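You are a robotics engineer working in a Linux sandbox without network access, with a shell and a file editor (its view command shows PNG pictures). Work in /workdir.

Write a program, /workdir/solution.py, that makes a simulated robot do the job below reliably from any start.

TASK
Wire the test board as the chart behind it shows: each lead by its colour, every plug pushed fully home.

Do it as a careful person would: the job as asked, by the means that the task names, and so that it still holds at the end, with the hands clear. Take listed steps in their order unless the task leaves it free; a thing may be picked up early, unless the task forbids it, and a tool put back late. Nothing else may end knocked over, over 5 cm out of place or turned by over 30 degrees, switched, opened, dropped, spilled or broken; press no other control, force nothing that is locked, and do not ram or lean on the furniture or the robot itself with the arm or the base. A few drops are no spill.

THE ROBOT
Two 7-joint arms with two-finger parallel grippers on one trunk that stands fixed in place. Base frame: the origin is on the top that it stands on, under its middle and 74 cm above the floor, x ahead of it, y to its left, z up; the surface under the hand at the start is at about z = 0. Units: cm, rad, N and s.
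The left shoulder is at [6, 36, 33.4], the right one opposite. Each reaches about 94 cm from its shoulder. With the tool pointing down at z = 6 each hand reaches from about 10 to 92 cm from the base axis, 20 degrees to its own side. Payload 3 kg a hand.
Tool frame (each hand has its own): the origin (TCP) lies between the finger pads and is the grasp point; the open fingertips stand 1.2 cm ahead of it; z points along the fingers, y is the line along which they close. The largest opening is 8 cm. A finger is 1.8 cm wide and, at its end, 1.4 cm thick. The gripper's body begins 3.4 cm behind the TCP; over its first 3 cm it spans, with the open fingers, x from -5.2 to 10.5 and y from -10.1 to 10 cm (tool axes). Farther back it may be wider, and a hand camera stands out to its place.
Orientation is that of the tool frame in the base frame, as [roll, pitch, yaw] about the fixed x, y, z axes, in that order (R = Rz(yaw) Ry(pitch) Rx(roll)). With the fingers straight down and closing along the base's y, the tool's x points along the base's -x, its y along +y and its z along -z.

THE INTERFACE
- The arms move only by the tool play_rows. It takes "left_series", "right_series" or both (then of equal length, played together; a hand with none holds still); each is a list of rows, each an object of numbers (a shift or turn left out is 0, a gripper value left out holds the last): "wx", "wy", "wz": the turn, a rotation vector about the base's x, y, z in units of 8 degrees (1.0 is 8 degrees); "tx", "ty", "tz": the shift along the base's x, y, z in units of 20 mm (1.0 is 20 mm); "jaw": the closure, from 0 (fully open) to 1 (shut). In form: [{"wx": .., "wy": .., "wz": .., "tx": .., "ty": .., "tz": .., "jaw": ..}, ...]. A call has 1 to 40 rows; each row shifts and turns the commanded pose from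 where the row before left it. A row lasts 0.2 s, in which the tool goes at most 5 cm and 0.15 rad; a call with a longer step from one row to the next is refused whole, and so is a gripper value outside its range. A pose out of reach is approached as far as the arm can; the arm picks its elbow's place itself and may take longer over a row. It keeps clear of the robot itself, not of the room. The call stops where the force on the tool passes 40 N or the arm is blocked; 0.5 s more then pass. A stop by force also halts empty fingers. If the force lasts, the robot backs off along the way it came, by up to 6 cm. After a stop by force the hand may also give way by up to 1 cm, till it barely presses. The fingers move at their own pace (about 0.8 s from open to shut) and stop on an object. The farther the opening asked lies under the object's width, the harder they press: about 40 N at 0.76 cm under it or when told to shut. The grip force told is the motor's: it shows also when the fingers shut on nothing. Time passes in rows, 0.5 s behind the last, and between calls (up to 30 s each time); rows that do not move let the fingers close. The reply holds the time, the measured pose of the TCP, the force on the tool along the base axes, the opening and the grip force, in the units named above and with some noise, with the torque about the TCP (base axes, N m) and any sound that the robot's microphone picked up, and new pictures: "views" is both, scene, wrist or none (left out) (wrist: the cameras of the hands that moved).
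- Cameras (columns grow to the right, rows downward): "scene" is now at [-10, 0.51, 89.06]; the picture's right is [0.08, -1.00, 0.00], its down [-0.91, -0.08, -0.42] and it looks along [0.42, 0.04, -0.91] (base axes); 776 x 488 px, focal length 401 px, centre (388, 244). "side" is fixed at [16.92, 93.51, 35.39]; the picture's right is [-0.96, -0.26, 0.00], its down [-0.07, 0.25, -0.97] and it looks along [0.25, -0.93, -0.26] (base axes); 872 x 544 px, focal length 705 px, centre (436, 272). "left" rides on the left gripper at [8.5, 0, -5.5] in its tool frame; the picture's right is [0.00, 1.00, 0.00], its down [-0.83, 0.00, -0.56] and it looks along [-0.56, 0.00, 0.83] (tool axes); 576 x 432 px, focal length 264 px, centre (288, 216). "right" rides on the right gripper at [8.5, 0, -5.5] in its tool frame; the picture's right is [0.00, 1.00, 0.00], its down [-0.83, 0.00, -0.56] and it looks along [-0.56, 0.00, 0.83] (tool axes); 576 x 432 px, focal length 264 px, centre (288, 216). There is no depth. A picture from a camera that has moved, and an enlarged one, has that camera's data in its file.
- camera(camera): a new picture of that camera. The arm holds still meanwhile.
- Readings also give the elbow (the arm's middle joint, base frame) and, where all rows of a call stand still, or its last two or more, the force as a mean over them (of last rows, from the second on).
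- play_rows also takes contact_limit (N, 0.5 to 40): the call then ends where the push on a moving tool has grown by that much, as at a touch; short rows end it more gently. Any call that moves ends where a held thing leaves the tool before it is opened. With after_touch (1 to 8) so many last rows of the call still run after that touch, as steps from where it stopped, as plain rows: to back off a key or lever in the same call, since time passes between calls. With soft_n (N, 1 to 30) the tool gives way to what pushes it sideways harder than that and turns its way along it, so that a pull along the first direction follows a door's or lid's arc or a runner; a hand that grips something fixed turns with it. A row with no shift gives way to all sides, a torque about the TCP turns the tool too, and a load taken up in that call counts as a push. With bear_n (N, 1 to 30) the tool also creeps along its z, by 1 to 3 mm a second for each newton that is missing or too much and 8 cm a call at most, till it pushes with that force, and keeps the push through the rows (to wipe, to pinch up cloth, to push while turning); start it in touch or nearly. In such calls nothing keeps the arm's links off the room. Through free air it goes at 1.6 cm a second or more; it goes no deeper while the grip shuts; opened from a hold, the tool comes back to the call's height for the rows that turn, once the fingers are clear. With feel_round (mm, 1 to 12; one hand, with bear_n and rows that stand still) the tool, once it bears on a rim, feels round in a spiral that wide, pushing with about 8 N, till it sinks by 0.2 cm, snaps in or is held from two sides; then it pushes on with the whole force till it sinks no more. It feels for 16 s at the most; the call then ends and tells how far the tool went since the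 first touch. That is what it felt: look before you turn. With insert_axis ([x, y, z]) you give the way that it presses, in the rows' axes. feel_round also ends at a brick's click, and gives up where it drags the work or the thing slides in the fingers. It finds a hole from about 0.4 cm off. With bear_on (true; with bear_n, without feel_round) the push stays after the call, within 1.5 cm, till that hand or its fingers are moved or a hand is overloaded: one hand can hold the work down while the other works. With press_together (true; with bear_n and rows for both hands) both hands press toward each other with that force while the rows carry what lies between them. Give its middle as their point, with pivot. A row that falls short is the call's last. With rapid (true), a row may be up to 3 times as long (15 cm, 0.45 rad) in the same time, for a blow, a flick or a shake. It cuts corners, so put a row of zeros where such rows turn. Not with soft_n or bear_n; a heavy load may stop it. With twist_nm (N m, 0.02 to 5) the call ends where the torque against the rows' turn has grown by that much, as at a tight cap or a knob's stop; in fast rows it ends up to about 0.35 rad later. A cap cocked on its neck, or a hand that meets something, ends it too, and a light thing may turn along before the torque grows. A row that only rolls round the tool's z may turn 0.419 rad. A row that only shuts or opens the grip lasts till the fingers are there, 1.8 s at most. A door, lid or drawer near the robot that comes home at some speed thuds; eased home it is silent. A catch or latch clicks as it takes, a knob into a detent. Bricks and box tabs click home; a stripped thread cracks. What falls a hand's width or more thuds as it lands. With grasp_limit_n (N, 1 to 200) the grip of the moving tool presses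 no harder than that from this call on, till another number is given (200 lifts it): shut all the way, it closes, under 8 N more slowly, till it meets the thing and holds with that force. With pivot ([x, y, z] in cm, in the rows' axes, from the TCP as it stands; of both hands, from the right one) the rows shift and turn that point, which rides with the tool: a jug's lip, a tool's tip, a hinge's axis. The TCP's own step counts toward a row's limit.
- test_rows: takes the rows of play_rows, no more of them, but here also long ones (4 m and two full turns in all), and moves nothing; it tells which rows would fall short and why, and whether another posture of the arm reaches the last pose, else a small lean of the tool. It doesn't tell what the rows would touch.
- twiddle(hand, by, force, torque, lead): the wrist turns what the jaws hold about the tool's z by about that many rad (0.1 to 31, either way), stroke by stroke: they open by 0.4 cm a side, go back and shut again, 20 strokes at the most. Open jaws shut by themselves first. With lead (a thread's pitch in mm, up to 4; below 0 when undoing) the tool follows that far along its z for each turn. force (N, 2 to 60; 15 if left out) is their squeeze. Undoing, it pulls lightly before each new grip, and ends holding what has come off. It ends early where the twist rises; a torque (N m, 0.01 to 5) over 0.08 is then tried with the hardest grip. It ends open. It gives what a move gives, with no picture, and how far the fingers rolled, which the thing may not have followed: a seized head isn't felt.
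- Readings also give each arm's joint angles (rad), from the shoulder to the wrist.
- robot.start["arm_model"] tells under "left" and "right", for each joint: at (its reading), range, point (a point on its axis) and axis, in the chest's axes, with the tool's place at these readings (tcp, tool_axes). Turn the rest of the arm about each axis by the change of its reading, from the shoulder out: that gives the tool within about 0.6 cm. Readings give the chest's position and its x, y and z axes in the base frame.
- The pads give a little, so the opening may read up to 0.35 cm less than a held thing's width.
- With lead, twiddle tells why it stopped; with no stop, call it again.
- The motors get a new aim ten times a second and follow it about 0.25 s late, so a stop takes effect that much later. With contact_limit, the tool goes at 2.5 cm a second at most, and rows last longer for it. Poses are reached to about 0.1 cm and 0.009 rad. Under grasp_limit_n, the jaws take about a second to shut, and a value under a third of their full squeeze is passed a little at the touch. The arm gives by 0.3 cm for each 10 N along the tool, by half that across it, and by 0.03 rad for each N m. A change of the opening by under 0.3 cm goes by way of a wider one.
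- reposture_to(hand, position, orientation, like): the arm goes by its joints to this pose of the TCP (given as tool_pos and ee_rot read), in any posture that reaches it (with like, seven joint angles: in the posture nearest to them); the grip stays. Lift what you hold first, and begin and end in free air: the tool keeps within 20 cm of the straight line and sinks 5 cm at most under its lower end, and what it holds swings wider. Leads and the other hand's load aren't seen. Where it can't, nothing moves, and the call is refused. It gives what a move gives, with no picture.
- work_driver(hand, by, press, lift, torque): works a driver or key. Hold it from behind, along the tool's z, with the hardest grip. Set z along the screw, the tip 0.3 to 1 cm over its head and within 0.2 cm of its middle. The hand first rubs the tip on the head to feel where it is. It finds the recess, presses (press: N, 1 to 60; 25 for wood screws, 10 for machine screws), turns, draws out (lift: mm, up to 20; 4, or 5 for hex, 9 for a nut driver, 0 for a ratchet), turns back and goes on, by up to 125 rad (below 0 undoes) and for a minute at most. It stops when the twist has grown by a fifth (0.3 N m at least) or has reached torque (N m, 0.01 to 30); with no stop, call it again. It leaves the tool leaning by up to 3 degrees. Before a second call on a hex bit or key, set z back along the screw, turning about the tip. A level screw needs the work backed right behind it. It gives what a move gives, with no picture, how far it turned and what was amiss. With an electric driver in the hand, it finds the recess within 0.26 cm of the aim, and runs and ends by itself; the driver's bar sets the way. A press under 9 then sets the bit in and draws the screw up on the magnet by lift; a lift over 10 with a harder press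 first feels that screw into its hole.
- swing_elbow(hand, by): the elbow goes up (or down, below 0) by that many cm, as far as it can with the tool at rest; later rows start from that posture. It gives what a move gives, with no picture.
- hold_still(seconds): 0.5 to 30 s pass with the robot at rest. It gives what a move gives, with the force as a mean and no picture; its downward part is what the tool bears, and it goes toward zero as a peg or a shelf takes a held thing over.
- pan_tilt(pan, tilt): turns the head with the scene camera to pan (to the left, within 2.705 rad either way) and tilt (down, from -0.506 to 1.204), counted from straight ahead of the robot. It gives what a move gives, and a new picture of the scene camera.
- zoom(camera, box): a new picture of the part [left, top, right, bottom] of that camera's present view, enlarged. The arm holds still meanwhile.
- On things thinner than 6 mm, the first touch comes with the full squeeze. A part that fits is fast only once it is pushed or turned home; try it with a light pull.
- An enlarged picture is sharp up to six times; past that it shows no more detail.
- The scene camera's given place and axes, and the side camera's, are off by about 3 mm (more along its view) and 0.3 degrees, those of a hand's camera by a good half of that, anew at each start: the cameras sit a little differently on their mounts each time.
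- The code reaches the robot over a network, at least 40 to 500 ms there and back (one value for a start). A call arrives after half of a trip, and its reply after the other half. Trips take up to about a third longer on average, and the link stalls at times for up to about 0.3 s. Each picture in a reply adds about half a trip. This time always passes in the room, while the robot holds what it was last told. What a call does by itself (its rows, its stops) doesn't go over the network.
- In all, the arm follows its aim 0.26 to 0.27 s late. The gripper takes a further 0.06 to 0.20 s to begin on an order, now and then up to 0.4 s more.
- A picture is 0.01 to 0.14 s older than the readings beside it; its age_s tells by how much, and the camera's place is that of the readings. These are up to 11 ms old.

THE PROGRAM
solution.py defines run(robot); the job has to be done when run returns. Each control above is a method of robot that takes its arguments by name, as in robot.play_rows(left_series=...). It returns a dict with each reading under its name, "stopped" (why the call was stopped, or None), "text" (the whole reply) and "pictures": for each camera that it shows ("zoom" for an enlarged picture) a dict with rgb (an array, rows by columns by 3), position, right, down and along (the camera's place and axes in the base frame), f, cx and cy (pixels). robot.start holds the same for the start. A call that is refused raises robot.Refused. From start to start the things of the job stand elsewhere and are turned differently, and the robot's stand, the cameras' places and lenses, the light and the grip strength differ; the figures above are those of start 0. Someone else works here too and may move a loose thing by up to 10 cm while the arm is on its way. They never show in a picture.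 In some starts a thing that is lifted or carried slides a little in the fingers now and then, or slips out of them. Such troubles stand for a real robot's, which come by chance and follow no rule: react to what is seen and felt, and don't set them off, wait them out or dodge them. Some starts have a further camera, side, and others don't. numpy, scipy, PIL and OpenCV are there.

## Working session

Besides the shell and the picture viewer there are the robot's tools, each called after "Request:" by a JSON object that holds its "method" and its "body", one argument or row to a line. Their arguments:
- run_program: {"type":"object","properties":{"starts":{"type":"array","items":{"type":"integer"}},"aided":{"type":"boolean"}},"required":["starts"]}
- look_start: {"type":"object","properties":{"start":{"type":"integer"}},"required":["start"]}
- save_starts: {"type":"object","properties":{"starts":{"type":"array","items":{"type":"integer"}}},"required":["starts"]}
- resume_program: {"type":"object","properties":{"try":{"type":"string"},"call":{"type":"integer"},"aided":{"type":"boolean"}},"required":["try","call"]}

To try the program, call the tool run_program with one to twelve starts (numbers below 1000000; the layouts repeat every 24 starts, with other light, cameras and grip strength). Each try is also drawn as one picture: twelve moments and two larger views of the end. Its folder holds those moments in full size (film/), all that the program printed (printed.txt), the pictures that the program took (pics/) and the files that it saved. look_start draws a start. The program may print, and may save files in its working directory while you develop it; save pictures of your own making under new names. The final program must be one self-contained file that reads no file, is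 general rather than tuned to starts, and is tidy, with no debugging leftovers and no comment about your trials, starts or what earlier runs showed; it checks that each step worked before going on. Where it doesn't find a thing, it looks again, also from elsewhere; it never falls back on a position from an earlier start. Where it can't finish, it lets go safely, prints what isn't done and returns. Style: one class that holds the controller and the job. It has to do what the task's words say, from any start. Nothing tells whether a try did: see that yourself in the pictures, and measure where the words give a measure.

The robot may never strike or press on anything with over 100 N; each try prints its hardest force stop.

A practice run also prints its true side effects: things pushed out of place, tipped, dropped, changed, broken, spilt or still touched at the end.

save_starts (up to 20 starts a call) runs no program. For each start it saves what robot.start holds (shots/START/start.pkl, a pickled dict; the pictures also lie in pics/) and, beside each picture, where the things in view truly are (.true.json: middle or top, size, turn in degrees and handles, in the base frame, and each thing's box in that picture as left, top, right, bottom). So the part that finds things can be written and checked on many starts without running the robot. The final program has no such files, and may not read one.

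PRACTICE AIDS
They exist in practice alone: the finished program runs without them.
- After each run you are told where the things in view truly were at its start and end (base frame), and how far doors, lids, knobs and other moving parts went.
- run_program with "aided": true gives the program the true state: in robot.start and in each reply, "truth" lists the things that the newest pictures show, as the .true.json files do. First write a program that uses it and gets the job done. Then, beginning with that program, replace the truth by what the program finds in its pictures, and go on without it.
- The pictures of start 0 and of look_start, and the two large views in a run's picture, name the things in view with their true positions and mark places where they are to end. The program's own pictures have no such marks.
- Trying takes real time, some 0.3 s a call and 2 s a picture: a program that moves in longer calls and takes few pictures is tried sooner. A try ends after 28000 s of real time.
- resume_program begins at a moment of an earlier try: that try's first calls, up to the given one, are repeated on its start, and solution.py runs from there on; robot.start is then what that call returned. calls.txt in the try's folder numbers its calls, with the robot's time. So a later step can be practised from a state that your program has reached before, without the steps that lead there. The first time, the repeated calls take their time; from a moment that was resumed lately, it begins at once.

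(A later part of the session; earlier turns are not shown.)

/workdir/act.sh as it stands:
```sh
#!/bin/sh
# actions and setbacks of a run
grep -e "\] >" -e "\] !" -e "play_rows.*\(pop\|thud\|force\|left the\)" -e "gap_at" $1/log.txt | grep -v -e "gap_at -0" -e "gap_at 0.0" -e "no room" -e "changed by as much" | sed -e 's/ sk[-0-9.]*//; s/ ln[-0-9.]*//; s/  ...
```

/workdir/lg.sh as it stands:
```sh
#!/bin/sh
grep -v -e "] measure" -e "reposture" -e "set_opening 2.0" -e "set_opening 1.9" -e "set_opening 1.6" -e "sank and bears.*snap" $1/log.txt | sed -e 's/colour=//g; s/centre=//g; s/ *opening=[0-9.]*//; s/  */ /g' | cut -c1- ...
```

Request:
{"method": "run_program", "body": {
  "starts": [137,132,122,127,120,126,129,133]
}}

```text
start 137: the program ran to its end; ended at 875 s after 373 calls; force stops 0; side effects: none; picture: runs/031_start137/film.png
truly, at the start (base frame, cm): green lead middle [27.9, 9.4, 0.3]; green plug middle [39.2, 13.0, 0.8], turned -98.0 degrees; green plug middle [37.7, 2.7, 0.8], turned -98.0 degrees; yellow lead middle [26.8, -29.7, 0.3]; yellow plug middle [35.3, -21.3, 0.8], turned -72.0 degrees; yellow plug middle [38.6, -31.2, 0.8], turned -72.0 degrees; blue lead middle [14.9, 15.8, 0.3]; blue plug middle [26.1, 19.7, 0.8], turned -97.0 degrees; blue plug middle [24.8, 9.3, 0.8], turned -97.0 degrees; white lead middle [23.1, -9.5, 0.3]; white plug middle [33.5, -3.8, 0.8], turned -87.0 degrees; white plug middle [34.0, -14.2, 0.8], turned -87.0 degrees; red lead middle [36.0, -50.9, 0.3]; red plug middle [42.2, -41.0, 0.8], turned -59.0 degrees; red plug middle [47.6, -49.9, 0.8], turned -59.0 degrees; wiring chart middle [62.5, -5.1, 13.3], turned -88.0 degrees
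truly, at the end (base frame, cm): green lead middle [33.6, 10.1, 1.9]; green plug middle [43.7, 18.0, 4.0], turned -90.0 degrees; green plug middle [43.7, 1.7, 4.0], turned -93.0 degrees; yellow lead middle [33.8, -10.5, 2.0]; yellow plug middle [43.7, -1.7, 4.0], turned -90.0 degrees; yellow plug middle [43.7, -19.5, 4.0], turned -91.0 degrees; blue lead middle [33.4, 2.2, 2.0]; blue plug middle [43.7, 9.5, 4.0], turned -90.0 degrees; blue plug middle [43.7, -4.9, 4.0], turned -91.0 degrees; white lead middle [34.0, -18.0, 2.0]; white plug middle [43.7, -8.2, 4.0], turned -91.0 degrees; white plug middle [43.8, -28.0, 4.0], turned -90.0 degrees; red lead middle [34.9, -24.0, 2.5]; red plug middle [43.6, -11.6, 4.0], turned -90.0 degrees; red plug middle [43.6, -36.5, 4.0], turned -90.0 degrees
Trying again: the red lead was held back on its way.
calls 373 time 874.5 wired 10

start 132: the program ran to its end; ended at 825 s after 356 calls; force stops 0; side effects: none; picture: runs/031_start132/film.png
truly, at the start (base frame, cm): green lead middle [25.0, 9.2, 0.3]; green plug middle [36.5, 12.1, 0.8], turned -102.0 degrees; green plug middle [34.4, 1.9, 0.8], turned -102.0 degrees; yellow lead middle [23.4, -15.4, 0.4]; yellow plug middle [33.4, -8.8, 0.8], turned -82.0 degrees; yellow plug middle [34.7, -19.2, 0.8], turned -83.0 degrees; blue lead middle [35.4, 43.4, 0.3]; blue plug middle [47.1, 41.6, 0.8], turned -125.0 degrees; blue plug middle [41.2, 33.1, 0.8], turned -125.0 degrees; white lead middle [25.3, -6.6, 0.3]; white plug middle [36.3, -2.2, 0.8], turned -94.0 degrees; white plug middle [35.5, -12.6, 0.8], turned -94.0 degrees; red lead middle [23.6, -37.8, 0.3]; red plug middle [32.5, -30.2, 0.8], turned -76.0 degrees; red plug middle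 [35.1, -40.3, 0.8], turned -76.0 degrees; wiring chart middle [63.1, -3.5, 13.3], turned -88.0 degrees
truly, at the end (base frame, cm): green lead middle [33.6, 20.0, 1.9]; green plug middle [43.7, 28.0, 4.0], turned -90.0 degrees; green plug middle [43.7, 11.7, 4.0], turned -93.0 degrees; yellow lead middle [33.8, -0.5, 1.9]; yellow plug middle [43.7, 8.4, 4.0], turned -92.0 degrees; yellow plug middle [43.7, -9.5, 4.0], turned -91.0 degrees; blue lead middle [33.5, 12.3, 2.0]; blue plug middle [43.7, 19.5, 4.0], turned -90.0 degrees; blue plug middle [43.7, 5.0, 4.0], turned -91.0 degrees; white lead middle [34.1, -8.1, 1.9]; white plug middle [43.7, 1.7, 4.0], turned -90.0 degrees; white plug middle [43.7, -18.0, 4.1], turned -91.0 degrees; red lead middle [34.9, -14.0, 2.6]; red plug middle [43.6, -1.6, 4.0], turned -90.0 degrees; red plug middle [43.6, -26.5, 4.0], turned -90.0 degrees
calls 356 time 825.1 wired 10

start 122: the program ran to its end; ended at 979 s after 397 calls; force stops 0; side effects: none; picture: runs/031_start122/film.png
truly, at the start (base frame, cm): green lead middle [20.6, 1.3, 0.3]; green plug middle [27.7, 10.8, 0.8], turned -63.0 degrees; green plug middle [32.5, 1.6, 0.8], turned -63.0 degrees; yellow lead middle [20.8, -13.3, 0.3]; yellow plug middle [31.4, -7.9, 0.8], turned -89.0 degrees; yellow plug middle [31.6, -18.3, 0.8], turned -89.0 degrees; blue lead middle [26.1, 17.1, 0.3]; blue plug middle [34.3, 25.2, 0.8], turned -67.0 degrees; blue plug middle [38.4, 15.6, 0.8], turned -67.0 degrees; white lead middle [30.4, 4.3, 0.4]; white plug middle [40.7, 10.3, 0.8], turned -87.0 degrees; white plug middle [41.2, -0.1, 0.8], turned -87.0 degrees; red lead middle [28.0, -29.1, 0.3]; red plug middle [39.5, -31.2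, 0.8], turned -127.0 degrees; red plug middle [33.3, -39.5, 0.8], turned -127.0 degrees; wiring chart middle [63.7, 5.6, 13.3], turned -91.0 degrees
truly, at the end (base frame, cm): green lead middle [33.6, 19.8, 2.1]; green plug middle [43.7, 28.0, 4.0], turned -90.0 degrees; green plug middle [43.7, 11.7, 4.0], turned -91.0 degrees; yellow lead middle [33.8, -0.6, 2.0]; yellow plug middle [43.7, 8.3, 4.0], turned -90.0 degrees; yellow plug middle [43.8, -9.5, 4.0], turned -90.0 degrees; blue lead middle [33.5, 13.0, 1.9]; blue plug middle [43.7, 19.5, 4.0], turned -90.0 degrees; blue plug middle [43.7, 4.9, 4.0], turned -87.0 degrees; white lead middle [34.1, -8.4, 2.0]; white plug middle [43.7, 1.7, 4.0], turned -89.0 degrees; white plug middle [43.7, -18.0, 4.1], turned -90.0 degrees; red lead middle [35.0, -14.2, 1.9]; red plug middle [43.5, -1.7, 4.0], turned -87.0 degrees; red plug middle [43.6, -26.5, 4.0], turned -90.0 degrees
calls 397 time 978.6 wired 10

start 127: the program ran to its end; ended at 753 s after 348 calls; force stops 0; side effects: none; picture: runs/031_start127/film.png
truly, at the start (base frame, cm): green lead middle [30.0, 4.2, 0.3]; green plug middle [40.4, 10.0, 0.8], turned -87.0 degrees; green plug middle [40.9, -0.4, 0.8], turned -87.0 degrees; yellow lead middle [19.6, -19.1, 0.3]; yellow plug middle [28.0, -10.6, 0.8], turned -71.0 degrees; yellow plug middle [31.4, -20.5, 0.8], turned -71.0 degrees; blue lead middle [33.5, 35.8, 0.3]; blue plug middle [45.2, 34.2, 0.8], turned -124.0 degrees; blue plug middle [39.5, 25.5, 0.8], turned -124.0 degrees; white lead middle [29.9, -17.3, 0.4]; white plug middle [41.3, -13.2, 0.8], turned -99.0 degrees; white plug middle [39.6, -23.5, 0.8], turned -99.0 degrees; red lead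 middle [31.0, -44.4, 0.3]; red plug middle [41.2, -38.5, 0.8], turned -87.0 degrees; red plug middle [41.8, -48.9, 0.8], turned -87.0 degrees; wiring chart middle [62.3, -5.1, 13.3], turned -87.0 degrees
truly, at the end (base frame, cm): green lead middle [33.6, 10.0, 1.9]; green plug middle [43.7, 18.0, 4.0], turned -90.0 degrees; green plug middle [43.7, 1.7, 4.0], turned -92.0 degrees; yellow lead middle [33.8, -10.6, 2.0]; yellow plug middle [43.7, -1.7, 4.0], turned -89.0 degrees; yellow plug middle [43.7, -19.5, 4.0], turned -90.0 degrees; blue lead middle [33.4, 2.4, 2.0]; blue plug middle [43.7, 9.5, 4.1], turned -89.0 degrees; blue plug middle [43.7, -4.9, 4.0], turned -92.0 degrees; white lead middle [34.1, -18.3, 2.1]; white plug middle [43.7, -8.2, 4.0], turned -92.0 degrees; white plug middle [43.7, -28.0, 4.1], turned -90.0 degrees; red lead middle [34.9, -24.0, 2.5]; red plug middle [43.6, -11.6, 4.0], turned -90.0 degrees; red plug middle [43.6, -36.5, 4.0], turned -90.0 degrees
Trying again: the right hand fell short of its aim.
calls 348 time 753.3 wired 10

start 120: the program ran to its end; ended at 840 s after 370 calls; force stops 0; side effects: none; picture: runs/031_start120/film.png
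truly, at the start (base frame, cm): green lead middle [29.9, 10.4, 0.3]; green plug middle [36.0, 20.1, 0.8], turned -54.0 degrees; green plug middle [42.1, 11.6, 0.8], turned -54.0 degrees; yellow lead middle [16.2, -4.6, 0.5]; yellow plug middle [27.2, -1.6, 0.8], turned -100.0 degrees; yellow plug middle [26.4, -10.4, 0.8], turned -95.0 degrees; blue lead middle [26.5, 30.4, 0.3]; blue plug middle [34.0, 39.6, 0.8], turned -65.0 degrees; blue plug middle [38.3, 30.2, 0.8], turned -65.0 degrees; white lead middle [22.0, -4.0, 0.3]; white plug middle [30.7, 4.0, 0.8], turned -76.0 degrees; white plug middle [33.7, -6.0, 0.8], turned -72.0 degrees; red lead middle [14.3, -17.6, 0.3]; red plug middle [26.0, -17.2, 0.8], turned -115.0 degrees; red plug middle [21.7, -26.7, 0.8], turned -115.0 degrees; wiring chart middle [64.0, 2.1, 13.3], turned -89.0 degrees
truly, at the end (base frame, cm): green lead middle [33.6, 20.6, 1.9]; green plug middle [43.7, 28.0, 4.0], turned -90.0 degrees; green plug middle [43.7, 11.7, 4.0], turned -92.0 degrees; yellow lead middle [33.8, -0.6, 1.9]; yellow plug middle [43.7, 8.3, 4.0], turned -90.0 degrees; yellow plug middle [43.8, -9.5, 4.0], turned -90.0 degrees; blue lead middle [33.5, 12.2, 2.1]; blue plug middle [43.7, 19.5, 4.1], turned -90.0 degrees; blue plug middle [43.7, 5.0, 4.0], turned -90.0 degrees; white lead middle [34.0, -8.3, 1.9]; white plug middle [43.7, 1.6, 4.0], turned -87.0 degrees; white plug middle [43.7, -18.0, 4.1], turned -90.0 degrees; red lead middle [34.9, -14.1, 2.5]; red plug middle [43.6, -1.6, 4.0], turned -90.0 degrees; red plug middle [43.6, -26.5, 4.0], turned -90.0 degrees
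calls 370 time 839.6 wired 10

start 126: the program ran to its end; ended at 1212 s after 463 calls; force stops 0; side effects: none; picture: runs/031_start126/film.png
truly, at the start (base frame, cm): green lead middle [18.8, 12.1, 0.4]; green plug middle [30.2, 11.3, 0.8], turned -120.0 degrees; green plug middle [25.9, 2.3, 0.8], turned -121.0 degrees; yellow lead middle [25.6, 0.5, 0.4]; yellow plug middle [37.4, 0.6, 0.8], turned -112.0 degrees; yellow plug middle [33.0, -8.8, 0.8], turned -115.0 degrees; blue lead middle [29.1, 25.4, 0.3]; blue plug middle [40.3, 29.5, 0.8], turned -96.0 degrees; blue plug middle [39.2, 19.1, 0.8], turned -96.0 degrees; white lead middle [24.5, 2.0, 0.3]; white plug middle [34.5, 9.5, 0.8], turned -78.0 degrees; white plug middle [35.7, -3.4, 0.8], turned -93.0 degrees; red lead middle [29.0, -20.0, 0.3]; red plug middle [40.5, -22.3, 0.8], turned -128.0 degrees; red plug middle [34.1, -30.5, 0.8], turned -128.0 degrees; wiring chart middle [62.2, -2.9, 13.3], turned -93.0 degrees
truly, at the end (base frame, cm): green lead middle [33.6, 20.0, 1.9]; green plug middle [43.7, 28.0, 4.0], turned -90.0 degrees; green plug middle [43.7, 11.7, 4.0], turned -92.0 degrees; yellow lead middle [33.8, -0.4, 1.9]; yellow plug middle [43.8, 8.3, 4.0], turned -90.0 degrees; yellow plug middle [43.7, -9.5, 4.0], turned -90.0 degrees; blue lead middle [33.4, 12.5, 1.9]; blue plug middle [43.7, 19.5, 4.0], turned -90.0 degrees; blue plug middle [43.7, 5.1, 4.0], turned -94.0 degrees; white lead middle [34.0, -8.1, 2.2]; white plug middle [43.7, 1.7, 4.1], turned -90.0 degrees; white plug middle [43.7, -18.0, 4.1], turned -90.0 degrees; red lead middle [34.9, -14.4, 2.2]; red plug middle [43.5, -1.7, 4.0], turned -86.0 degrees; red plug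 middle [43.6, -26.5, 4.0], turned -90.0 degrees
calls 463 time 1211.8 wired 10

start 129: the program ran to its end; ended at 943 s after 391 calls; force stops 0; side effects: none; picture: runs/031_start129/film.png
truly, at the start (base frame, cm): green lead middle [29.7, 32.1, 0.5]; green plug middle [41.0, 30.3, 0.8], turned -130.0 degrees; green plug middle [35.6, 21.2, 0.8], turned -124.0 degrees; yellow lead middle [16.7, -1.7, 0.3]; yellow plug middle [27.8, 2.7, 0.8], turned -94.0 degrees; yellow plug middle [27.0, -7.6, 0.8], turned -94.0 degrees; blue lead middle [30.6, 37.4, 0.3]; blue plug middle [35.6, 48.2, 0.8], turned -51.0 degrees; blue plug middle [42.1, 40.1, 0.8], turned -51.0 degrees; white lead middle [30.5, 10.4, 0.3]; white plug middle [41.7, 14.6, 0.8], turned -96.0 degrees; white plug middle [40.6, 4.2, 0.8], turned -96.0 degrees; red lead middle [31.1, -26.3, 0.3]; red plug middle [38.4, -17.2, 0.8], turned -65.0 degrees; red plug middle [42.8, -26.6, 0.8], turned -65.0 degrees; wiring chart middle [61.9, 8.6, 13.3], turned -89.0 degrees
truly, at the end (base frame, cm): green lead middle [33.6, 29.8, 2.2]; green plug middle [43.7, 38.0, 4.1], turned -90.0 degrees; green plug middle [43.7, 21.6, 4.0], turned -90.0 degrees; yellow lead middle [33.7, 9.2, 1.9]; yellow plug middle [43.7, 18.2, 4.0], turned -87.0 degrees; yellow plug middle [43.7, 0.5, 4.0], turned -90.0 degrees; blue lead middle [33.5, 22.3, 2.0]; blue plug middle [43.7, 29.5, 4.1], turned -90.0 degrees; blue plug middle [43.7, 15.0, 4.0], turned -91.0 degrees; white lead middle [34.0, 1.9, 1.9]; white plug middle [43.7, 11.6, 4.0], turned -88.0 degrees; white plug middle [43.7, -8.0, 4.1], turned -90.0 degrees; red lead middle [35.1, -4.0, 1.9]; red plug middle [43.6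, 8.4, 4.0], turned -90.0 degrees; red plug middle [43.6, -16.5, 4.0], turned -90.0 degrees
calls 391 time 943.0 wired 10

start 133: the program ran to its end; ended at 870 s after 387 calls; force stops 0; side effects: none; picture: runs/031_start133/film.png
truly, at the start (base frame, cm): green lead middle [19.6, 2.7, 0.4]; green plug middle [27.5, 11.6, 0.8], turned -67.0 degrees; green plug middle [31.5, 2.0, 0.8], turned -68.0 degrees; yellow lead middle [23.8, -21.5, 0.3]; yellow plug middle [30.6, -11.7, 0.8], turned -61.0 degrees; yellow plug middle [35.7, -20.8, 0.8], turned -61.0 degrees; blue lead middle [28.3, 22.1, 0.3]; blue plug middle [39.9, 24.7, 0.8], turned -103.0 degrees; blue plug middle [37.5, 14.5, 0.8], turned -103.0 degrees; white lead middle [29.5, -0.9, 0.3]; white plug middle [40.7, 3.2, 0.8], turned -96.0 degrees; white plug middle [39.6, -7.1, 0.8], turned -96.0 degrees; red lead middle [31.3, -23.1, 0.7]; red plug middle [42.3, -25.3, 0.8], turned -125.0 degrees; red plug middle [36.4, -33.8, 0.8], turned -125.0 degrees; wiring chart middle [63.0, 2.5, 13.3], turned -92.0 degrees
truly, at the end (base frame, cm): green lead middle [33.6, 20.0, 2.0]; green plug middle [43.8, 28.0, 4.0], turned -90.0 degrees; green plug middle [43.7, 11.7, 4.0], turned -92.0 degrees; yellow lead middle [33.7, -0.6, 2.1]; yellow plug middle [43.7, 8.3, 4.0], turned -90.0 degrees; yellow plug middle [43.7, -9.5, 4.0], turned -90.0 degrees; blue lead middle [33.5, 12.2, 1.9]; blue plug middle [43.7, 19.5, 4.0], turned -90.0 degrees; blue plug middle [43.7, 4.9, 4.0], turned -88.0 degrees; white lead middle [34.1, -8.0, 1.9]; white plug middle [43.7, 1.8, 4.0], turned -92.0 degrees; white plug middle [43.7, -18.0, 4.0], turned -91.0 degrees; red lead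 middle [35.0, -13.6, 2.8]; red plug middle [43.6, -1.6, 4.0], turned -90.0 degrees; red plug middle [43.6, -26.5, 4.0], turned -90.0 degrees
calls 387 time 869.6 wired 10
```

```bash
cd /workdir; ./lg.sh runs/031_start127 200 | grep -B4 -A4 "fell short" | grep -v set_op; echo; ./lg.sh runs/031_start137 170 | grep -B5 -A6 "held back" | grep -v set_op; echo; ./lg.sh runs/025_start103 170 | grep -B3 -A3 "held back" | grep -v set_op; ./act.sh runs/031_start126 40
```

```text
[259] plugs r(41,-39,2) r(42,-49,2)
[260] right hand would fall short: row 7, 9 (row 7: joint 4 at its end (1 is at the shoulder); short by 12.6 cm and 0.017 rad; another posture of the arm reaches the last pose)
[261] > wire rL(41,-39) r 1.3 sk0.00 ln0.31 bk0.35 sl1.5 cl0.30 g1.3 lo
[267] SHORT r as the arm can: row 10 (row 10: the arm can't take that pose from this posture; short by 1.9 cm and 0.0 rad)
[267] ! the right hand fell short of its aim
[270] plugs r(41,-39,2) r(42,-49,2)
[271] right hand would fall short: row 7, 9 (row 7: joint 4 at its end (1 is at the shoulder); short by 12.6 cm and 0.017 rad; another posture of the arm reaches the last pose)
[272] > wire rL(41,-39) r 5.5 sk0.00 ln0.31 bk0.35 sl1.5 cl0.30 g1.3 lo
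[274] right hand would fall short: row 6, 7, 8 (row 6: the arm would meet the robot's body; short by 1.9 cm and 0.0 rad; another posture of the arm reaches the last pose)

[280] right hand would fall short: row 6, 7 (row 6: joint 4 at its end (1 is at the shoulder); short by 0.4 cm and 0.0 rad; another posture of the arm reaches the last po
[281] > wire rL(42,-41) r 2.1 sk0.00 ln0.31 bk0.35 sl1.5 cl0.30 g1.1 lo
[288] right hand would fall short: row 7, 8, 9 (row 7: joint 4 at its end (1 is at the shoulder); short by 14.4 cm and 0.052 rad; another posture of the arm reaches the l
[290] fit [0.24 0.23 0.05] 0.89 
[294] SHORT r as the arm can: row 12 (row 12: joint 4, 6 at its end (1 is at the shoulder); short by 0.8 cm and 0.017 rad)
[294] ! the red lead was held back on its way
[296] play_rows right [41.52, -40.99, 1.88] [0.6, 0.6, 0.7] 1.6 the force on the tool changed by as much as was asked; the c 
[304] plugs r(42,-41,-1) r(38,-52,-9)
[305] right hand would fall short: row 6, 7, 9 (row 6: joint 4 at its end (1 is at the shoulder); short by 0.4 cm and 0.0 rad; another posture of the arm reaches the last
[306] > wire rL(42,-41) r 6.2 sk0.00 ln0.31 bk0.35 sl1.5 cl0.30 g1.1 lo

[245] right hand would fall short: row 7, 9 (row 7: joint 4 at its end (1 is at the shoulder); short by 13.8 cm and 0.017 rad; another posture of the arm reaches the last
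[246] > wire rL(42,-39) r 1.3 sk0.00 ln0.31 bk0.35 sl1.5 cl0.30 g1.3 lo
[254] fit [-0.26 -0.01 0.02] 0.89 
[258] ! the red lead was held back on its way
[261] play_rows right [38.84, -38.86, 11.56] [0.2, 0.3, 0.4] 3.25 thud 
[17]gL(30,11) r 12.5>(24,18) [34]bL(40,30) r 10.9>(30,37) [50]bR(39,19) r 8.4>(30,30) [66]WgR(26,3) r 7.2 [92]WgL(27,19) r -0.9 [117]yR(33,-8) l 7.5>(27,-18) [133]bR(31,29) r 7.9>(24,16) [149]wL(34,10) r 3.5>(24,7) g1.0 [165]wL(25,8) r 3.1>(20,7) [182]WbL(31,37) r 1.1 [207]WbR(25,14) r -7.9 [233]yR(28,-18) l 13.9>(32,-20) [249]~yL(37,-0) l 10.8>(15,-12) bk7.0 g6 [264]yL(22,-10) l 6.2>(27,-0) [281]WyR(30,-18) l 2.5 [306]WyL(29,1) l -8.0 [332]WrR(34,-30) l 0.0 [357]WrL(41,-22) l -7.4 [382]wR(20,-14) l 2.0>(26,-12) [399]WwL(22,8) r 0.0 [420]WwR(28,-12) l -7.8 [441]check () [460] gap_at 0.10 
```

```bash
cd /workdir && ls && cat build.sh && ./build.sh final && wc -l solution.py && cat solution.py | sed -n 1,400p
```

```text
act.sh
allfits.pkl
base.py
build.sh
cmp.py
cx.py
drag.py
drag2.py
ed.py
exp1.py
exp2.py
exp3.py
exp_base.py
flips.py
ids.py
kin.py
lay24.py
lg.sh
lib.py
mont.py
off.py
outl.py
outl2.py
p1.txt
p2.txt
pics
plan_sim.py
refit.py
runs
shots
showf.py
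showfit.py
showmaps.py
solution.py
src
src_v1
src_v2
src_v3
src_v4
src_v5
src_v6
src_v7
start0
t1.py
t2.py
t3.py
t4.py
t5.py
t6.py
v
wfit.py
wfit2.py
wfit3.py
wfit4.py
wfit5.py
why.py
why2.py
#!/bin/sh
cd /workdir
if [ "$1" = final ]; then cat src/10_head.py src/20_vision.py src/30_job.py > solution.py
else cat src/10_head.py src/20_vision.py src/30_job.py src/90_dev.py $1 > solution.py; fi
python -c "import ast;ast.parse(open('solution.py').read());exec(open('src/10_head.py').read()+open('src/20_vision.py').read()+open('src/30_job.py').read())"
1427 solution.py
"""Wires the test board as the chart behind it shows.

The head camera reads the chart and the sockets' labels and maps the leads on the table.
The hand cameras measure the sockets and each plug, on the table and in the fingers.
Lengths are in cm, angles in rad, forces in N.
"""
from collections import namedtuple
from itertools import permutations, product
from types import SimpleNamespace

import cv2
import numpy as np
from scipy.ndimage import distance_transform_edt, median_filter
from scipy.optimize import linear_sum_assignment
from scipy.spatial.transform import Rotation

HANDS = ("left", "right")
OTHER = {"left": "right", "right": "left"}
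HOMEWARD = {"left": 1.0, "right": -1.0}
UP = np.array([0.0, 0.0, 1.0])
TOOL_DOWN = np.diag([-1.0, 1.0, -1.0])

# Colours as (log R/G, log B/G), counted from the table's own, which cancels a camera's cast.
TINTS = {"red": (1.05, 0.04), "yellow": (0.28, -1.35), "green": (-0.77, -0.31),
         "blue": (-0.41, 0.74), "white": (0.11, 0.09)}
COLOURS = list(TINTS)

# A plug's own axes: x toward its tip, z up; the origin is the middle of its body.
BODY = np.array([1.4, 0.85, 0.75])      # half sizes
BEVEL = 0.16
BOOT_END = 2.4                          # behind the origin
TIP_LENGTH = {"square": 1.28, "round": 1.0}
CABLE = 34.6                            # from boot to boot
SLACK = 25.0                            # how far apart two plugs can be with no pull on the cable

# The board's own axes: depth into its front, across to the left, up.
SOCKET_Z, DEVICE_TOP, KNOB_TOP, PLANK_TOP = 4.0, 7.0, 8.4, 1.0
LABEL_DEPTH, PLANK_LIP = 1.0, 0.5
OUTLINE = {"square": (1.34, 0.95), "round": (0.72, 0.72)}

# The map of the table: a view from straight above.
MAP_X, MAP_Y, MAP_SCALE = (4.0, 58.0), (-60.0, 60.0), 10

# The hand.
ROW_KEYS = ("tx", "ty", "tz", "wx", "wy", "wz")
LEAN = 0.21                             # of the fingers toward the board, so that the hand clears it
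FINGER_END, FINGER_HALF, FINGER_THICK = 1.25, 0.9, 1.42
HELD_WIDTH, ON_SIDE = (1.52, 1.72), (1.35, 1.52)
SHOULDER = {"left": (6.0, 36.0, 33.4), "right": (6.0, -36.0, 33.4)}
WRIST_BACK, WRIST_ASIDE = 20.7, 8.8     # from the TCP to the wrist's centre
PARK = {"left": (40.0, 62.0, 42.0), "right": (40.0, -62.0, 42.0)}
FLIGHT_Z, CARRY_Z, HIGH_Z = 12.0, 6.8, 16.0
GENTLE = 3.5                            # a pull that leaves a plug in its socket

# Ways to take a plug, the plainest first: cost, skew of the hand against the plug, its lean,
# how far behind the plug's middle it grips, and how much wider than the plug it opens.
Grip = namedtuple("Grip", "cost skew lean back slack")
BODY_GRIPS = sorted(
    Grip(4 * skew ** 2 + abs(skew) + lean_cost + back_cost + slack_cost, skew, lean, back, slack)
    for skew in np.linspace(-0.6, 0.6, 9)
    for lean, lean_cost in ((LEAN, 0.0), (0.12, 0.3), (0.31, 0.2), (0.42, 0.5), (0.0, 0.1), (-0.25, 0.3))
    for back, back_cost in ((0.35, 0.0), (0.85, 0.4))
    for slack, slack_cost in ((1.5, 0.0), (0.8, 0.3)))
WIRING_GRIPS = [grip for grip in BODY_GRIPS if grip.lean > 0.1]
CABLE_GRIPS = sorted(
    Grip(2.5 + 2 * skew ** 2 + abs(lean) + 0.25 * back, skew, lean, back, 1.4)
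    for skew in np.linspace(-0.8, 0.8, 5) for lean in (0.0, LEAN, 0.4) for back in np.arange(3.0, 12.0))
FAR_BACK = 9.5                          # no grip gets behind a lead that crosses a cable farther back
STUCK = 12.0                            # the cost of a plug that can't well be wired as it lies

# ---------------------------------------------------------------- geometry

def wrap(angle):
    return (angle + np.pi) % (2 * np.pi) - np.pi


def heading(yaw):
    return np.stack([np.cos(yaw), np.sin(yaw), np.zeros_like(yaw)], -1)


def turned(yaw, rise=0.0, roll=0.0):
    """Axes whose x points along yaw and is raised by rise."""
    angles = np.stack(np.broadcast_arrays(roll, -np.asarray(rise), yaw), -1)
    return Rotation.from_euler("xyz", angles).as_matrix()


def tool_axes(yaw, lean=0.0):
    """Fingers down, their tips leaning along yaw, the camera trailing."""
    return turned(yaw, lean) @ TOOL_DOWN


def at_height(points, z):
    return points * (1 - UP) + z * UP


def cube(half):
    """Six points round the origin that span a ball of this radius."""
    return half * np.vstack([np.eye(3), -np.eye(3)])


def project(pic, points):
    rel = np.asarray(points, float) - pic["position"]
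    depth = np.maximum(rel @ pic["along"], 1e-3)
    return np.stack([pic["cx"] + pic["f"] * (rel @ pic["right"]) / depth,
                     pic["cy"] + pic["f"] * (rel @ pic["down"]) / depth], -1)


def triangulate(pics, pixels):
    """The point nearest to the rays of these pixels, and by how much it misses them."""
    rays = np.array([pic["along"] + ((u - pic["cx"]) * pic["right"] + (v - pic["cy"]) * pic["down"]) / pic["f"]
                     for pic, (u, v) in zip(pics, pixels)])
    across = np.array([np.eye(3) - np.outer(ray, ray) / (ray @ ray) for ray in rays])
    eyes = np.array([pic["position"] for pic in pics])
    point = np.linalg.solve(across.sum(0), np.einsum("nij,nj->i", across, eyes))
    return point, np.linalg.norm(np.einsum("nij,nj->ni", across, point - eyes), axis=1).max()


def sample(image, pixels, outside=0.0):
    """The image's values at pixel positions given as an array of rows by columns by 2."""
    pixels = (np.clip(pixels, -1e4, 1e4) - 0.5).astype(np.float32)
    return cv2.remap(image, pixels[..., 0], pixels[..., 1], cv2.INTER_LINEAR,
                     borderMode=cv2.BORDER_CONSTANT, borderValue=(outside,) * 4)


def map_pixels(points):
    points = np.asarray(points, float)
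    return np.stack([MAP_Y[1] - points[..., 1], MAP_X[1] - points[..., 0]], -1) * MAP_SCALE


def map_points(z):
    xs = MAP_X[1] - (np.arange((MAP_X[1] - MAP_X[0]) * MAP_SCALE) + 0.5) / MAP_SCALE
    ys = MAP_Y[1] - (np.arange((MAP_Y[1] - MAP_Y[0]) * MAP_SCALE) + 0.5) / MAP_SCALE
    x, y = np.meshgrid(xs, ys, indexing="ij")
    return np.stack([x, y, np.full_like(x, z)], -1)


def lattice(xs, ys, z=0.0):
    """The points of a level grid, as a list."""
    return np.array([(x, y, z) for x in xs for y in ys], float)


# ---------------------------------------------------------------- colours

def ramp(value, low, high):
    return np.clip((value - low) / (high - low), 0, 1)


def usual_shade(colours):
    """The log colour that most of these pixels have, counted from their green so that shadows don't matter."""
    log = np.log(colours.reshape(-1, 3) + 4.0)
    return np.nanmedian(log - log[:, 1:2], 0)


def table_shade(pic):
    """The log colour of the table in front of the board."""
    spots = lattice(np.arange(20, 42, 0.7), np.arange(-34, 34, 0.7))
    return usual_shade(sample(pic["rgb"].astype(np.float32), project(pic, spots)[None], np.nan))


def tints(rgb, shade):
    """Per pixel: log R/G and log B/G, each less the table's, and log brightness."""
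    log = np.log(np.asarray(rgb, np.float32) + 4) - shade.astype(np.float32)
    return np.stack([log[..., 0] - log[..., 1], log[..., 2] - log[..., 1], log.mean(-1)], -1)


def likeness(tint, target):
    """From 0 to 1: how well each pixel matches a colour, in any light."""
    size = np.hypot(*target)
    along = (tint[..., 0] * target[0] + tint[..., 1] * target[1]) / size
    aside = np.abs(tint[..., 0] * target[1] - tint[..., 1] * target[0]) / size
    if size < 0.2:
        match = ramp(along, 0.03, 0.09) * ramp(along, 0.34, 0.24) * ramp(aside, 0.17, 0.1)
    else:
        match = ramp(along, 0.2 * size, 0.6 * size) * ramp(aside - 0.25 * along, 0.18, 0.08)
    return match.astype(np.float32)


def plug_view(pic, shade, colour, centre):
    """Four values a pixel: how well it may show the plug near centre, and its log colour."""
    rgb = cv2.GaussianBlur(pic["rgb"].astype(np.float32), (0, 0), 1.0)
    tint = tints(rgb, shade)
    core = sample(tint, project(pic, centre + 0.5 * (np.indices((3, 3, 3)).reshape(3, -1).T - 1))[None])[0]
    brightness = tint[..., 2] - np.percentile(core[:, 2], 70)
    if colour == "white":
        apart = np.linalg.norm(tint[..., :2] - TINTS[colour], axis=-1)
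        match = ramp(tint[..., 0], 0.025, 0.065) * ramp(apart, 0.4, 0.25)
    else:
        match = likeness(tint, np.multiply(TINTS[colour], 0.7))
    return np.dstack([match * ramp(brightness, -1.2, -0.7), np.log(rgb + 8)]).astype(np.float32)


# ---------------------------------------------------------------- chart and labels

def lettering(rgb, corners):
    """The word inside a light quadrilateral, scaled to a standard size, and its shape."""
    corners = np.float32(corners)
    width = np.linalg.norm(corners[1] - corners[0]) / np.linalg.norm(corners[3] - corners[0])
    size = (int(60 * width), 60)
    frame = np.float32([(0, 0), (size[0], 0), size, (0, size[1])])
    grey = cv2.warpPerspective(cv2.cvtColor(rgb, cv2.COLOR_RGB2GRAY),
                               cv2.getPerspectiveTransform(corners, frame), size)[5:-5, 4:-4]
    paper, dark = np.percentile(grey, 80), np.percentile(grey, 2)
    if paper - dark < 20:
        return None
    ink = ramp(grey.astype(np.float32), paper, dark).astype(np.float32)
    moments = cv2.moments(ramp(ink, 0.35, 0.7))
    middle = np.array([moments["m10"], moments["m01"]]) / moments["m00"] + 0.5
    spread = np.sqrt(np.array([moments["mu20"], moments["mu02"]]) / moments["m00"]) + 1e-3
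    steps = np.stack(np.meshgrid(np.linspace(-2.1, 2.1, 90), np.linspace(-1.8, 1.8, 24)), -1)
    word = cv2.GaussianBlur(sample(cv2.blur(ink, (2, 2)), middle + steps * spread), (0, 0), 1.3)
    word = (word - word.mean()).ravel()
    return SimpleNamespace(ink=word / np.linalg.norm(word), shape=np.log(spread[0] / spread[1]))


def same_word(one, other):
    return float(one.ink @ other.ink) - 0.3 * max(0.0, abs(one.shape - other.shape) - 0.2)


def quadrilaterals(mask, least_area, most_area):
    """Corners, clockwise from the top left, of the four-sided patches of a mask."""
    count, parts, stats, _ = cv2.connectedComponentsWithStats(mask.astype(np.uint8), connectivity=4)
    found = []
    for index in range(1, count):
        left, top, width, height, area = stats[index]
        inside = 0 < left < mask.shape[1] - width and 0 < top < mask.shape[0] - height
        if not inside or not 0.4 * least_area < area < most_area or width > 8 * height:
            continue
        rows, columns = np.nonzero(parts[top:top + height, left:left + width] == index)
        hull = cv2.convexHull(np.stack([columns + left, rows + top], 1).astype(np.float32))[:, 0]
        corners = hull[np.argmax(hull @ np.array([(-1, 1, 1, -1), (-1, -1, 1, 1)]), 0)]
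        hull_area = cv2.contourArea(hull)
        shortest = np.linalg.norm(corners - np.roll(corners, 1, 0), axis=1).min()
        if shortest > 10 and least_area < hull_area < min(most_area, 1.15 * cv2.contourArea(corners)):
            found.append(corners)
    return found


def read_chart(pic):
    """The chart's rows, each a colour with the two words that it joins."""
    rgb = pic["rgb"]
    grey = cv2.GaussianBlur(cv2.cvtColor(rgb, cv2.COLOR_RGB2GRAY), (0, 0), 0.6).astype(np.float32)
    paper = cv2.morphologyEx(grey, cv2.MORPH_CLOSE, np.ones((15, 15), np.uint8))
    light = (grey > 0.86 * paper) & (grey > 0.75 * np.median(grey))
    boxes = [(box, lettering(rgb, box)) for box in quadrilaterals(light, 1100, 9000)]
    boxes = [(box, word) for box, word in boxes if word and np.ptp(box[:, 1]) > 20]
    rows = []
    for box, word in boxes:
        start, height = box[1:3].mean(0), np.ptp(box[:, 1])
        for other, other_word in boxes:
            span = other[[0, 3]].mean(0) - start
            if span[0] < 3 * height or abs(span[1]) > 0.5 * height:
                continue
            band = start + np.linspace(0.15, 0.85, 15)[None, :, None] * span + 0.5
            beside = band + (0, 0.38 * height)
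            colour, blank = (np.median(np.log(sample(rgb, line)[0] + 4.0), 0) for line in (band, beside))
            tint = tints(np.exp(colour) - 4, blank)[:2] + TINTS["white"]
            name = min(TINTS, key=lambda name: np.linalg.norm(tint - TINTS[name]))
            rows.append(SimpleNamespace(colour=name, words=(word, other_word)))
    return rows


def read_labels(pic, middle):
    """The labels on the devices' tops about this point: their places and words."""
    scale = 25
    ahead, across = np.meshgrid(-np.arange(-9, 9, 1 / scale), -np.arange(-19, 19, 1 / scale), indexing="ij")
    points = np.stack([middle[0] + ahead, middle[1] + across, np.full_like(ahead, DEVICE_TOP)], -1)
    pixels = project(pic, points)
    rgb = sample(pic["rgb"], pixels)
    white = rgb.min(2).astype(np.float32)
    light = white > 0.62 * cv2.dilate(cv2.blur(white, (5, 5)), np.ones((scale, scale), np.uint8))
    light &= white > 0.55 * np.percentile(white, 97)
    labels = []
    for box in quadrilaterals(light, 2.2 * scale ** 2, 7.5 * scale ** 2):
        column, row = np.round(box.mean(0)).astype(int)
        width, height = (np.linalg.norm(box[k] - box[0]) / scale for k in (1, 3))
        whole = 12 < pixels[row, [int(box[0, 0]), int(box[1, 0])], 0].min() and \
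            pixels[row, int(box[1, 0]), 0] < pic["rgb"].shape[1] - 12
        word = lettering(rgb, box)
        if whole and word and 1.0 < height < 1.5 and 2.3 < width < 5.4:
            labels.append(SimpleNamespace(place=points[row, column], word=word))
    return labels


def find_outline(pic, centre, yaw, shape, window):
    """The pixel at the middle of a socket's bright outline near centre, and its contrast."""
    scale, half = 40, 1.0
    steps = np.arange(-round((window + half) * scale), round((window + half) * scale) + 1) / scale
    across = turned(yaw)[:, 1]
    points = centre + steps[None, :, None] * across + steps[:, None, None] * UP
    grey = sample(np.log(pic["rgb"].mean(2, dtype=np.float32) + 10), project(pic, points), 4.0)
    offsets = np.abs(np.arange(-half * scale, half * scale + 1) / scale)
    z, y = np.meshgrid(offsets, offsets, indexing="ij")
    width, height = OUTLINE[shape]
    off_line = np.hypot(y, z) - width / 2 if shape == "round" else np.maximum(y - width / 2, z - height / 2)
    line, margin = np.exp(-(off_line / 0.06) ** 2), np.exp(-(off_line / 0.16) ** 2)
    kernel = (line / line.sum() - margin / margin.sum()).astype(np.float32)
    ridge = np.minimum(cv2.morphologyEx(grey, cv2.MORPH_TOPHAT, np.ones((11, 11), np.uint8)), 0.45)
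    response = cv2.matchTemplate(ridge, kernel, cv2.TM_CCORR)
    peak = np.unravel_index(np.argmax(response), response.shape)
    near = np.maximum(response - 0.75 * response[peak], 0)
    rows, columns = np.indices(response.shape)
    near *= np.hypot(rows - peak[0], columns - peak[1]) < 6
    if near.sum() <= 0:
        return project(pic, centre), 0.0
    shift = [(near * index).sum() / near.sum() / scale - window for index in (rows, columns)]
    return project(pic, centre + shift[0] * UP + shift[1] * across), float(response[peak])


# ---------------------------------------------------------------- plugs and cables

def colour_maps(views, shade, covered):
    """For each colour, where on the table's map it shows. A view is a picture and its rows in use."""
    points = map_points(0.7)
    tint = np.zeros(points.shape, np.float32)
    seen = np.zeros(points.shape[:2], np.float32)
    for pic, rows in views:
        pixels = project(pic, points)
        margin = np.minimum(pixels, (pic["rgb"].shape[1], rows) - pixels).min(-1)
        better = (margin > np.maximum(seen, 1.5)) & ~covered
        rgb = cv2.GaussianBlur(pic["rgb"].astype(np.float32), (0, 0), 0.6)
        tint[better], seen[better] = tints(sample(rgb, pixels), shade)[better], margin[better]
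    nearest_seen = distance_transform_edt(seen[2::5, 2::5] == 0, return_distances=False, return_indices=True)
    ground = median_filter(tint[2::5, 2::5][tuple(nearest_seen)], (15, 17, 1))
    tint -= cv2.resize(ground, seen.shape[::-1])
    maps = {name: likeness(tint, target) * (seen > 0) for name, target in TINTS.items()}
    maps["white"] *= ramp(tint[..., 2], 0.05, 0.2)
    return maps


def plug_pattern():
    """Spots round a plug seen from above, weighted by whether its colour belongs there."""
    groups = [(lattice(np.linspace(-1.15, 1.15, 6), np.linspace(-0.6, 0.6, 4)), 1.0),
              (lattice(np.linspace(-3.2, -1.7, 5), [0.0]), 0.35),
              (lattice(np.linspace(-1.2, 1.2, 5), [-1.35, 1.35]), -0.5),
              (lattice([-2.2, -2.6], [-0.8, 0.8]), -0.25),
              (lattice([2.1], [-0.8, 0.0, 0.8]), -0.1),
              (lattice([3.3, 3.8], [-0.2, 0.0, 0.2]), -0.2)]
    return (np.concatenate([spots for spots, _ in groups]),
            np.concatenate([np.full(len(spots), weight / len(spots)) for spots, weight in groups]))


def find_plugs(mask, colour):
    """The plugs in one colour's map, the clearest first."""
    thickness = cv2.distanceTransform((mask > 0.4).astype(np.uint8), cv2.DIST_L2, 5) / MAP_SCALE
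    ridge = (thickness > 0.45) & (thickness > cv2.dilate(thickness, np.ones((5, 5), np.uint8)) - 0.12)
    centres = map_points(BODY[2])[ridge & (thickness < 2.0)]
    centres = centres[::1 + len(centres) // 1500]
    if not len(centres):
        return []
    spots, weights = plug_pattern()
    yaws = np.radians(np.arange(-180, 180, 4))
    scores = np.stack([sample(mask, map_pixels(centres[:, None] + spots @ turned(yaw).T)) @ weights
                       for yaw in yaws], 1)
    plugs = []
    while scores.max() > 0.62:
        best, turn = np.unravel_index(np.argmax(scores), scores.shape)
        near = np.linalg.norm(centres - centres[best], axis=1) < 1.5
        share = np.maximum(scores - scores[best, turn] + 0.04, 0) * near[:, None]
        share *= np.abs(wrap(yaws - yaws[turn])) < 0.5
        plugs.append(SimpleNamespace(
            colour=colour, score=float(scores[best, turn]), centre=share.sum(1) @ centres / share.sum(),
            yaw=float(np.angle(share.sum(0) @ np.exp(1j * yaws)))))
        offsets = np.abs((centres - plugs[-1].centre) @ turned(plugs[-1].yaw))
        scores[near | ((offsets[:, 0] < 3.6) & (offsets[:, 1] < 1.3))] = 0
    return plugs


def trace_cable(maps, plug, length):
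    """Points every half cm along a plug's cable, also under other leads, and the yaw toward the plug."""
    support = cv2.GaussianBlur(np.maximum(maps[plug.colour], 0.5 * np.max(list(maps.values()), 0)), (0, 0), 1.2)
    points, yaws = (plug.centre - 1.5 * heading(plug.yaw))[None, None], np.array([[plug.yaw]])
    scores, bends = np.zeros(1), np.linspace(-0.32, 0.32, 9)
    for _ in range(int(2 * length)):
        turns = yaws[:, -1:] + bends
        ahead = points[:, -1:] - 0.5 * heading(turns)
        totals = (scores[:, None] + sample(support, map_pixels(ahead)) - 3 * bends ** 2).ravel()
        ranked = np.argsort(-totals)
        states = np.round(np.dstack([ahead[..., :2], turns]).reshape(-1, 3)[ranked] / 0.1)
        best = ranked[np.sort(np.unique(states, axis=0, return_index=True)[1])[:200]]
        points = np.concatenate([points[best // len(bends)], ahead.reshape(-1, 1, 3)[best]], 1)
        yaws, scores = np.c_[yaws[best // len(bends)], turns.ravel()[best]], totals[best]
    count = 2 + np.argmax(np.cumsum(sample(maps[plug.colour], map_pixels(points[:1, 1:]))[0] - 0.15))
    return points[0, :count], yaws[0, :count]


def crossings(maps, upper, lower):
    """How far behind each plug the upper one's cable crosses over the lower one's: there the upper colour shows."""
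    plugs = upper, lower
    fine = [np.linspace(plug.line[:-1], plug.line[1:], 5, endpoint=False, axis=1).reshape(-1, 3) for plug in plugs]
    shown = [sample(maps[plug.colour], map_pixels(points)[None])[0] for plug, points in zip(plugs, fine)]
    close = np.linalg.norm(fine[0][:, None] - fine[1], axis=-1) < 0.15
    count, patches = cv2.connectedComponents(close.astype(np.uint8))
    for index in range(1, count):
        places = np.nonzero(patches == index)
        over, under = (values[where].min() / (np.median(values) + 0.1) for values, where in zip(shown, places))
        if over > max(under, 0.3):
            yield 0.1 * np.mean(places, 1) - 2.5


def lies_on(plug, colour):
```

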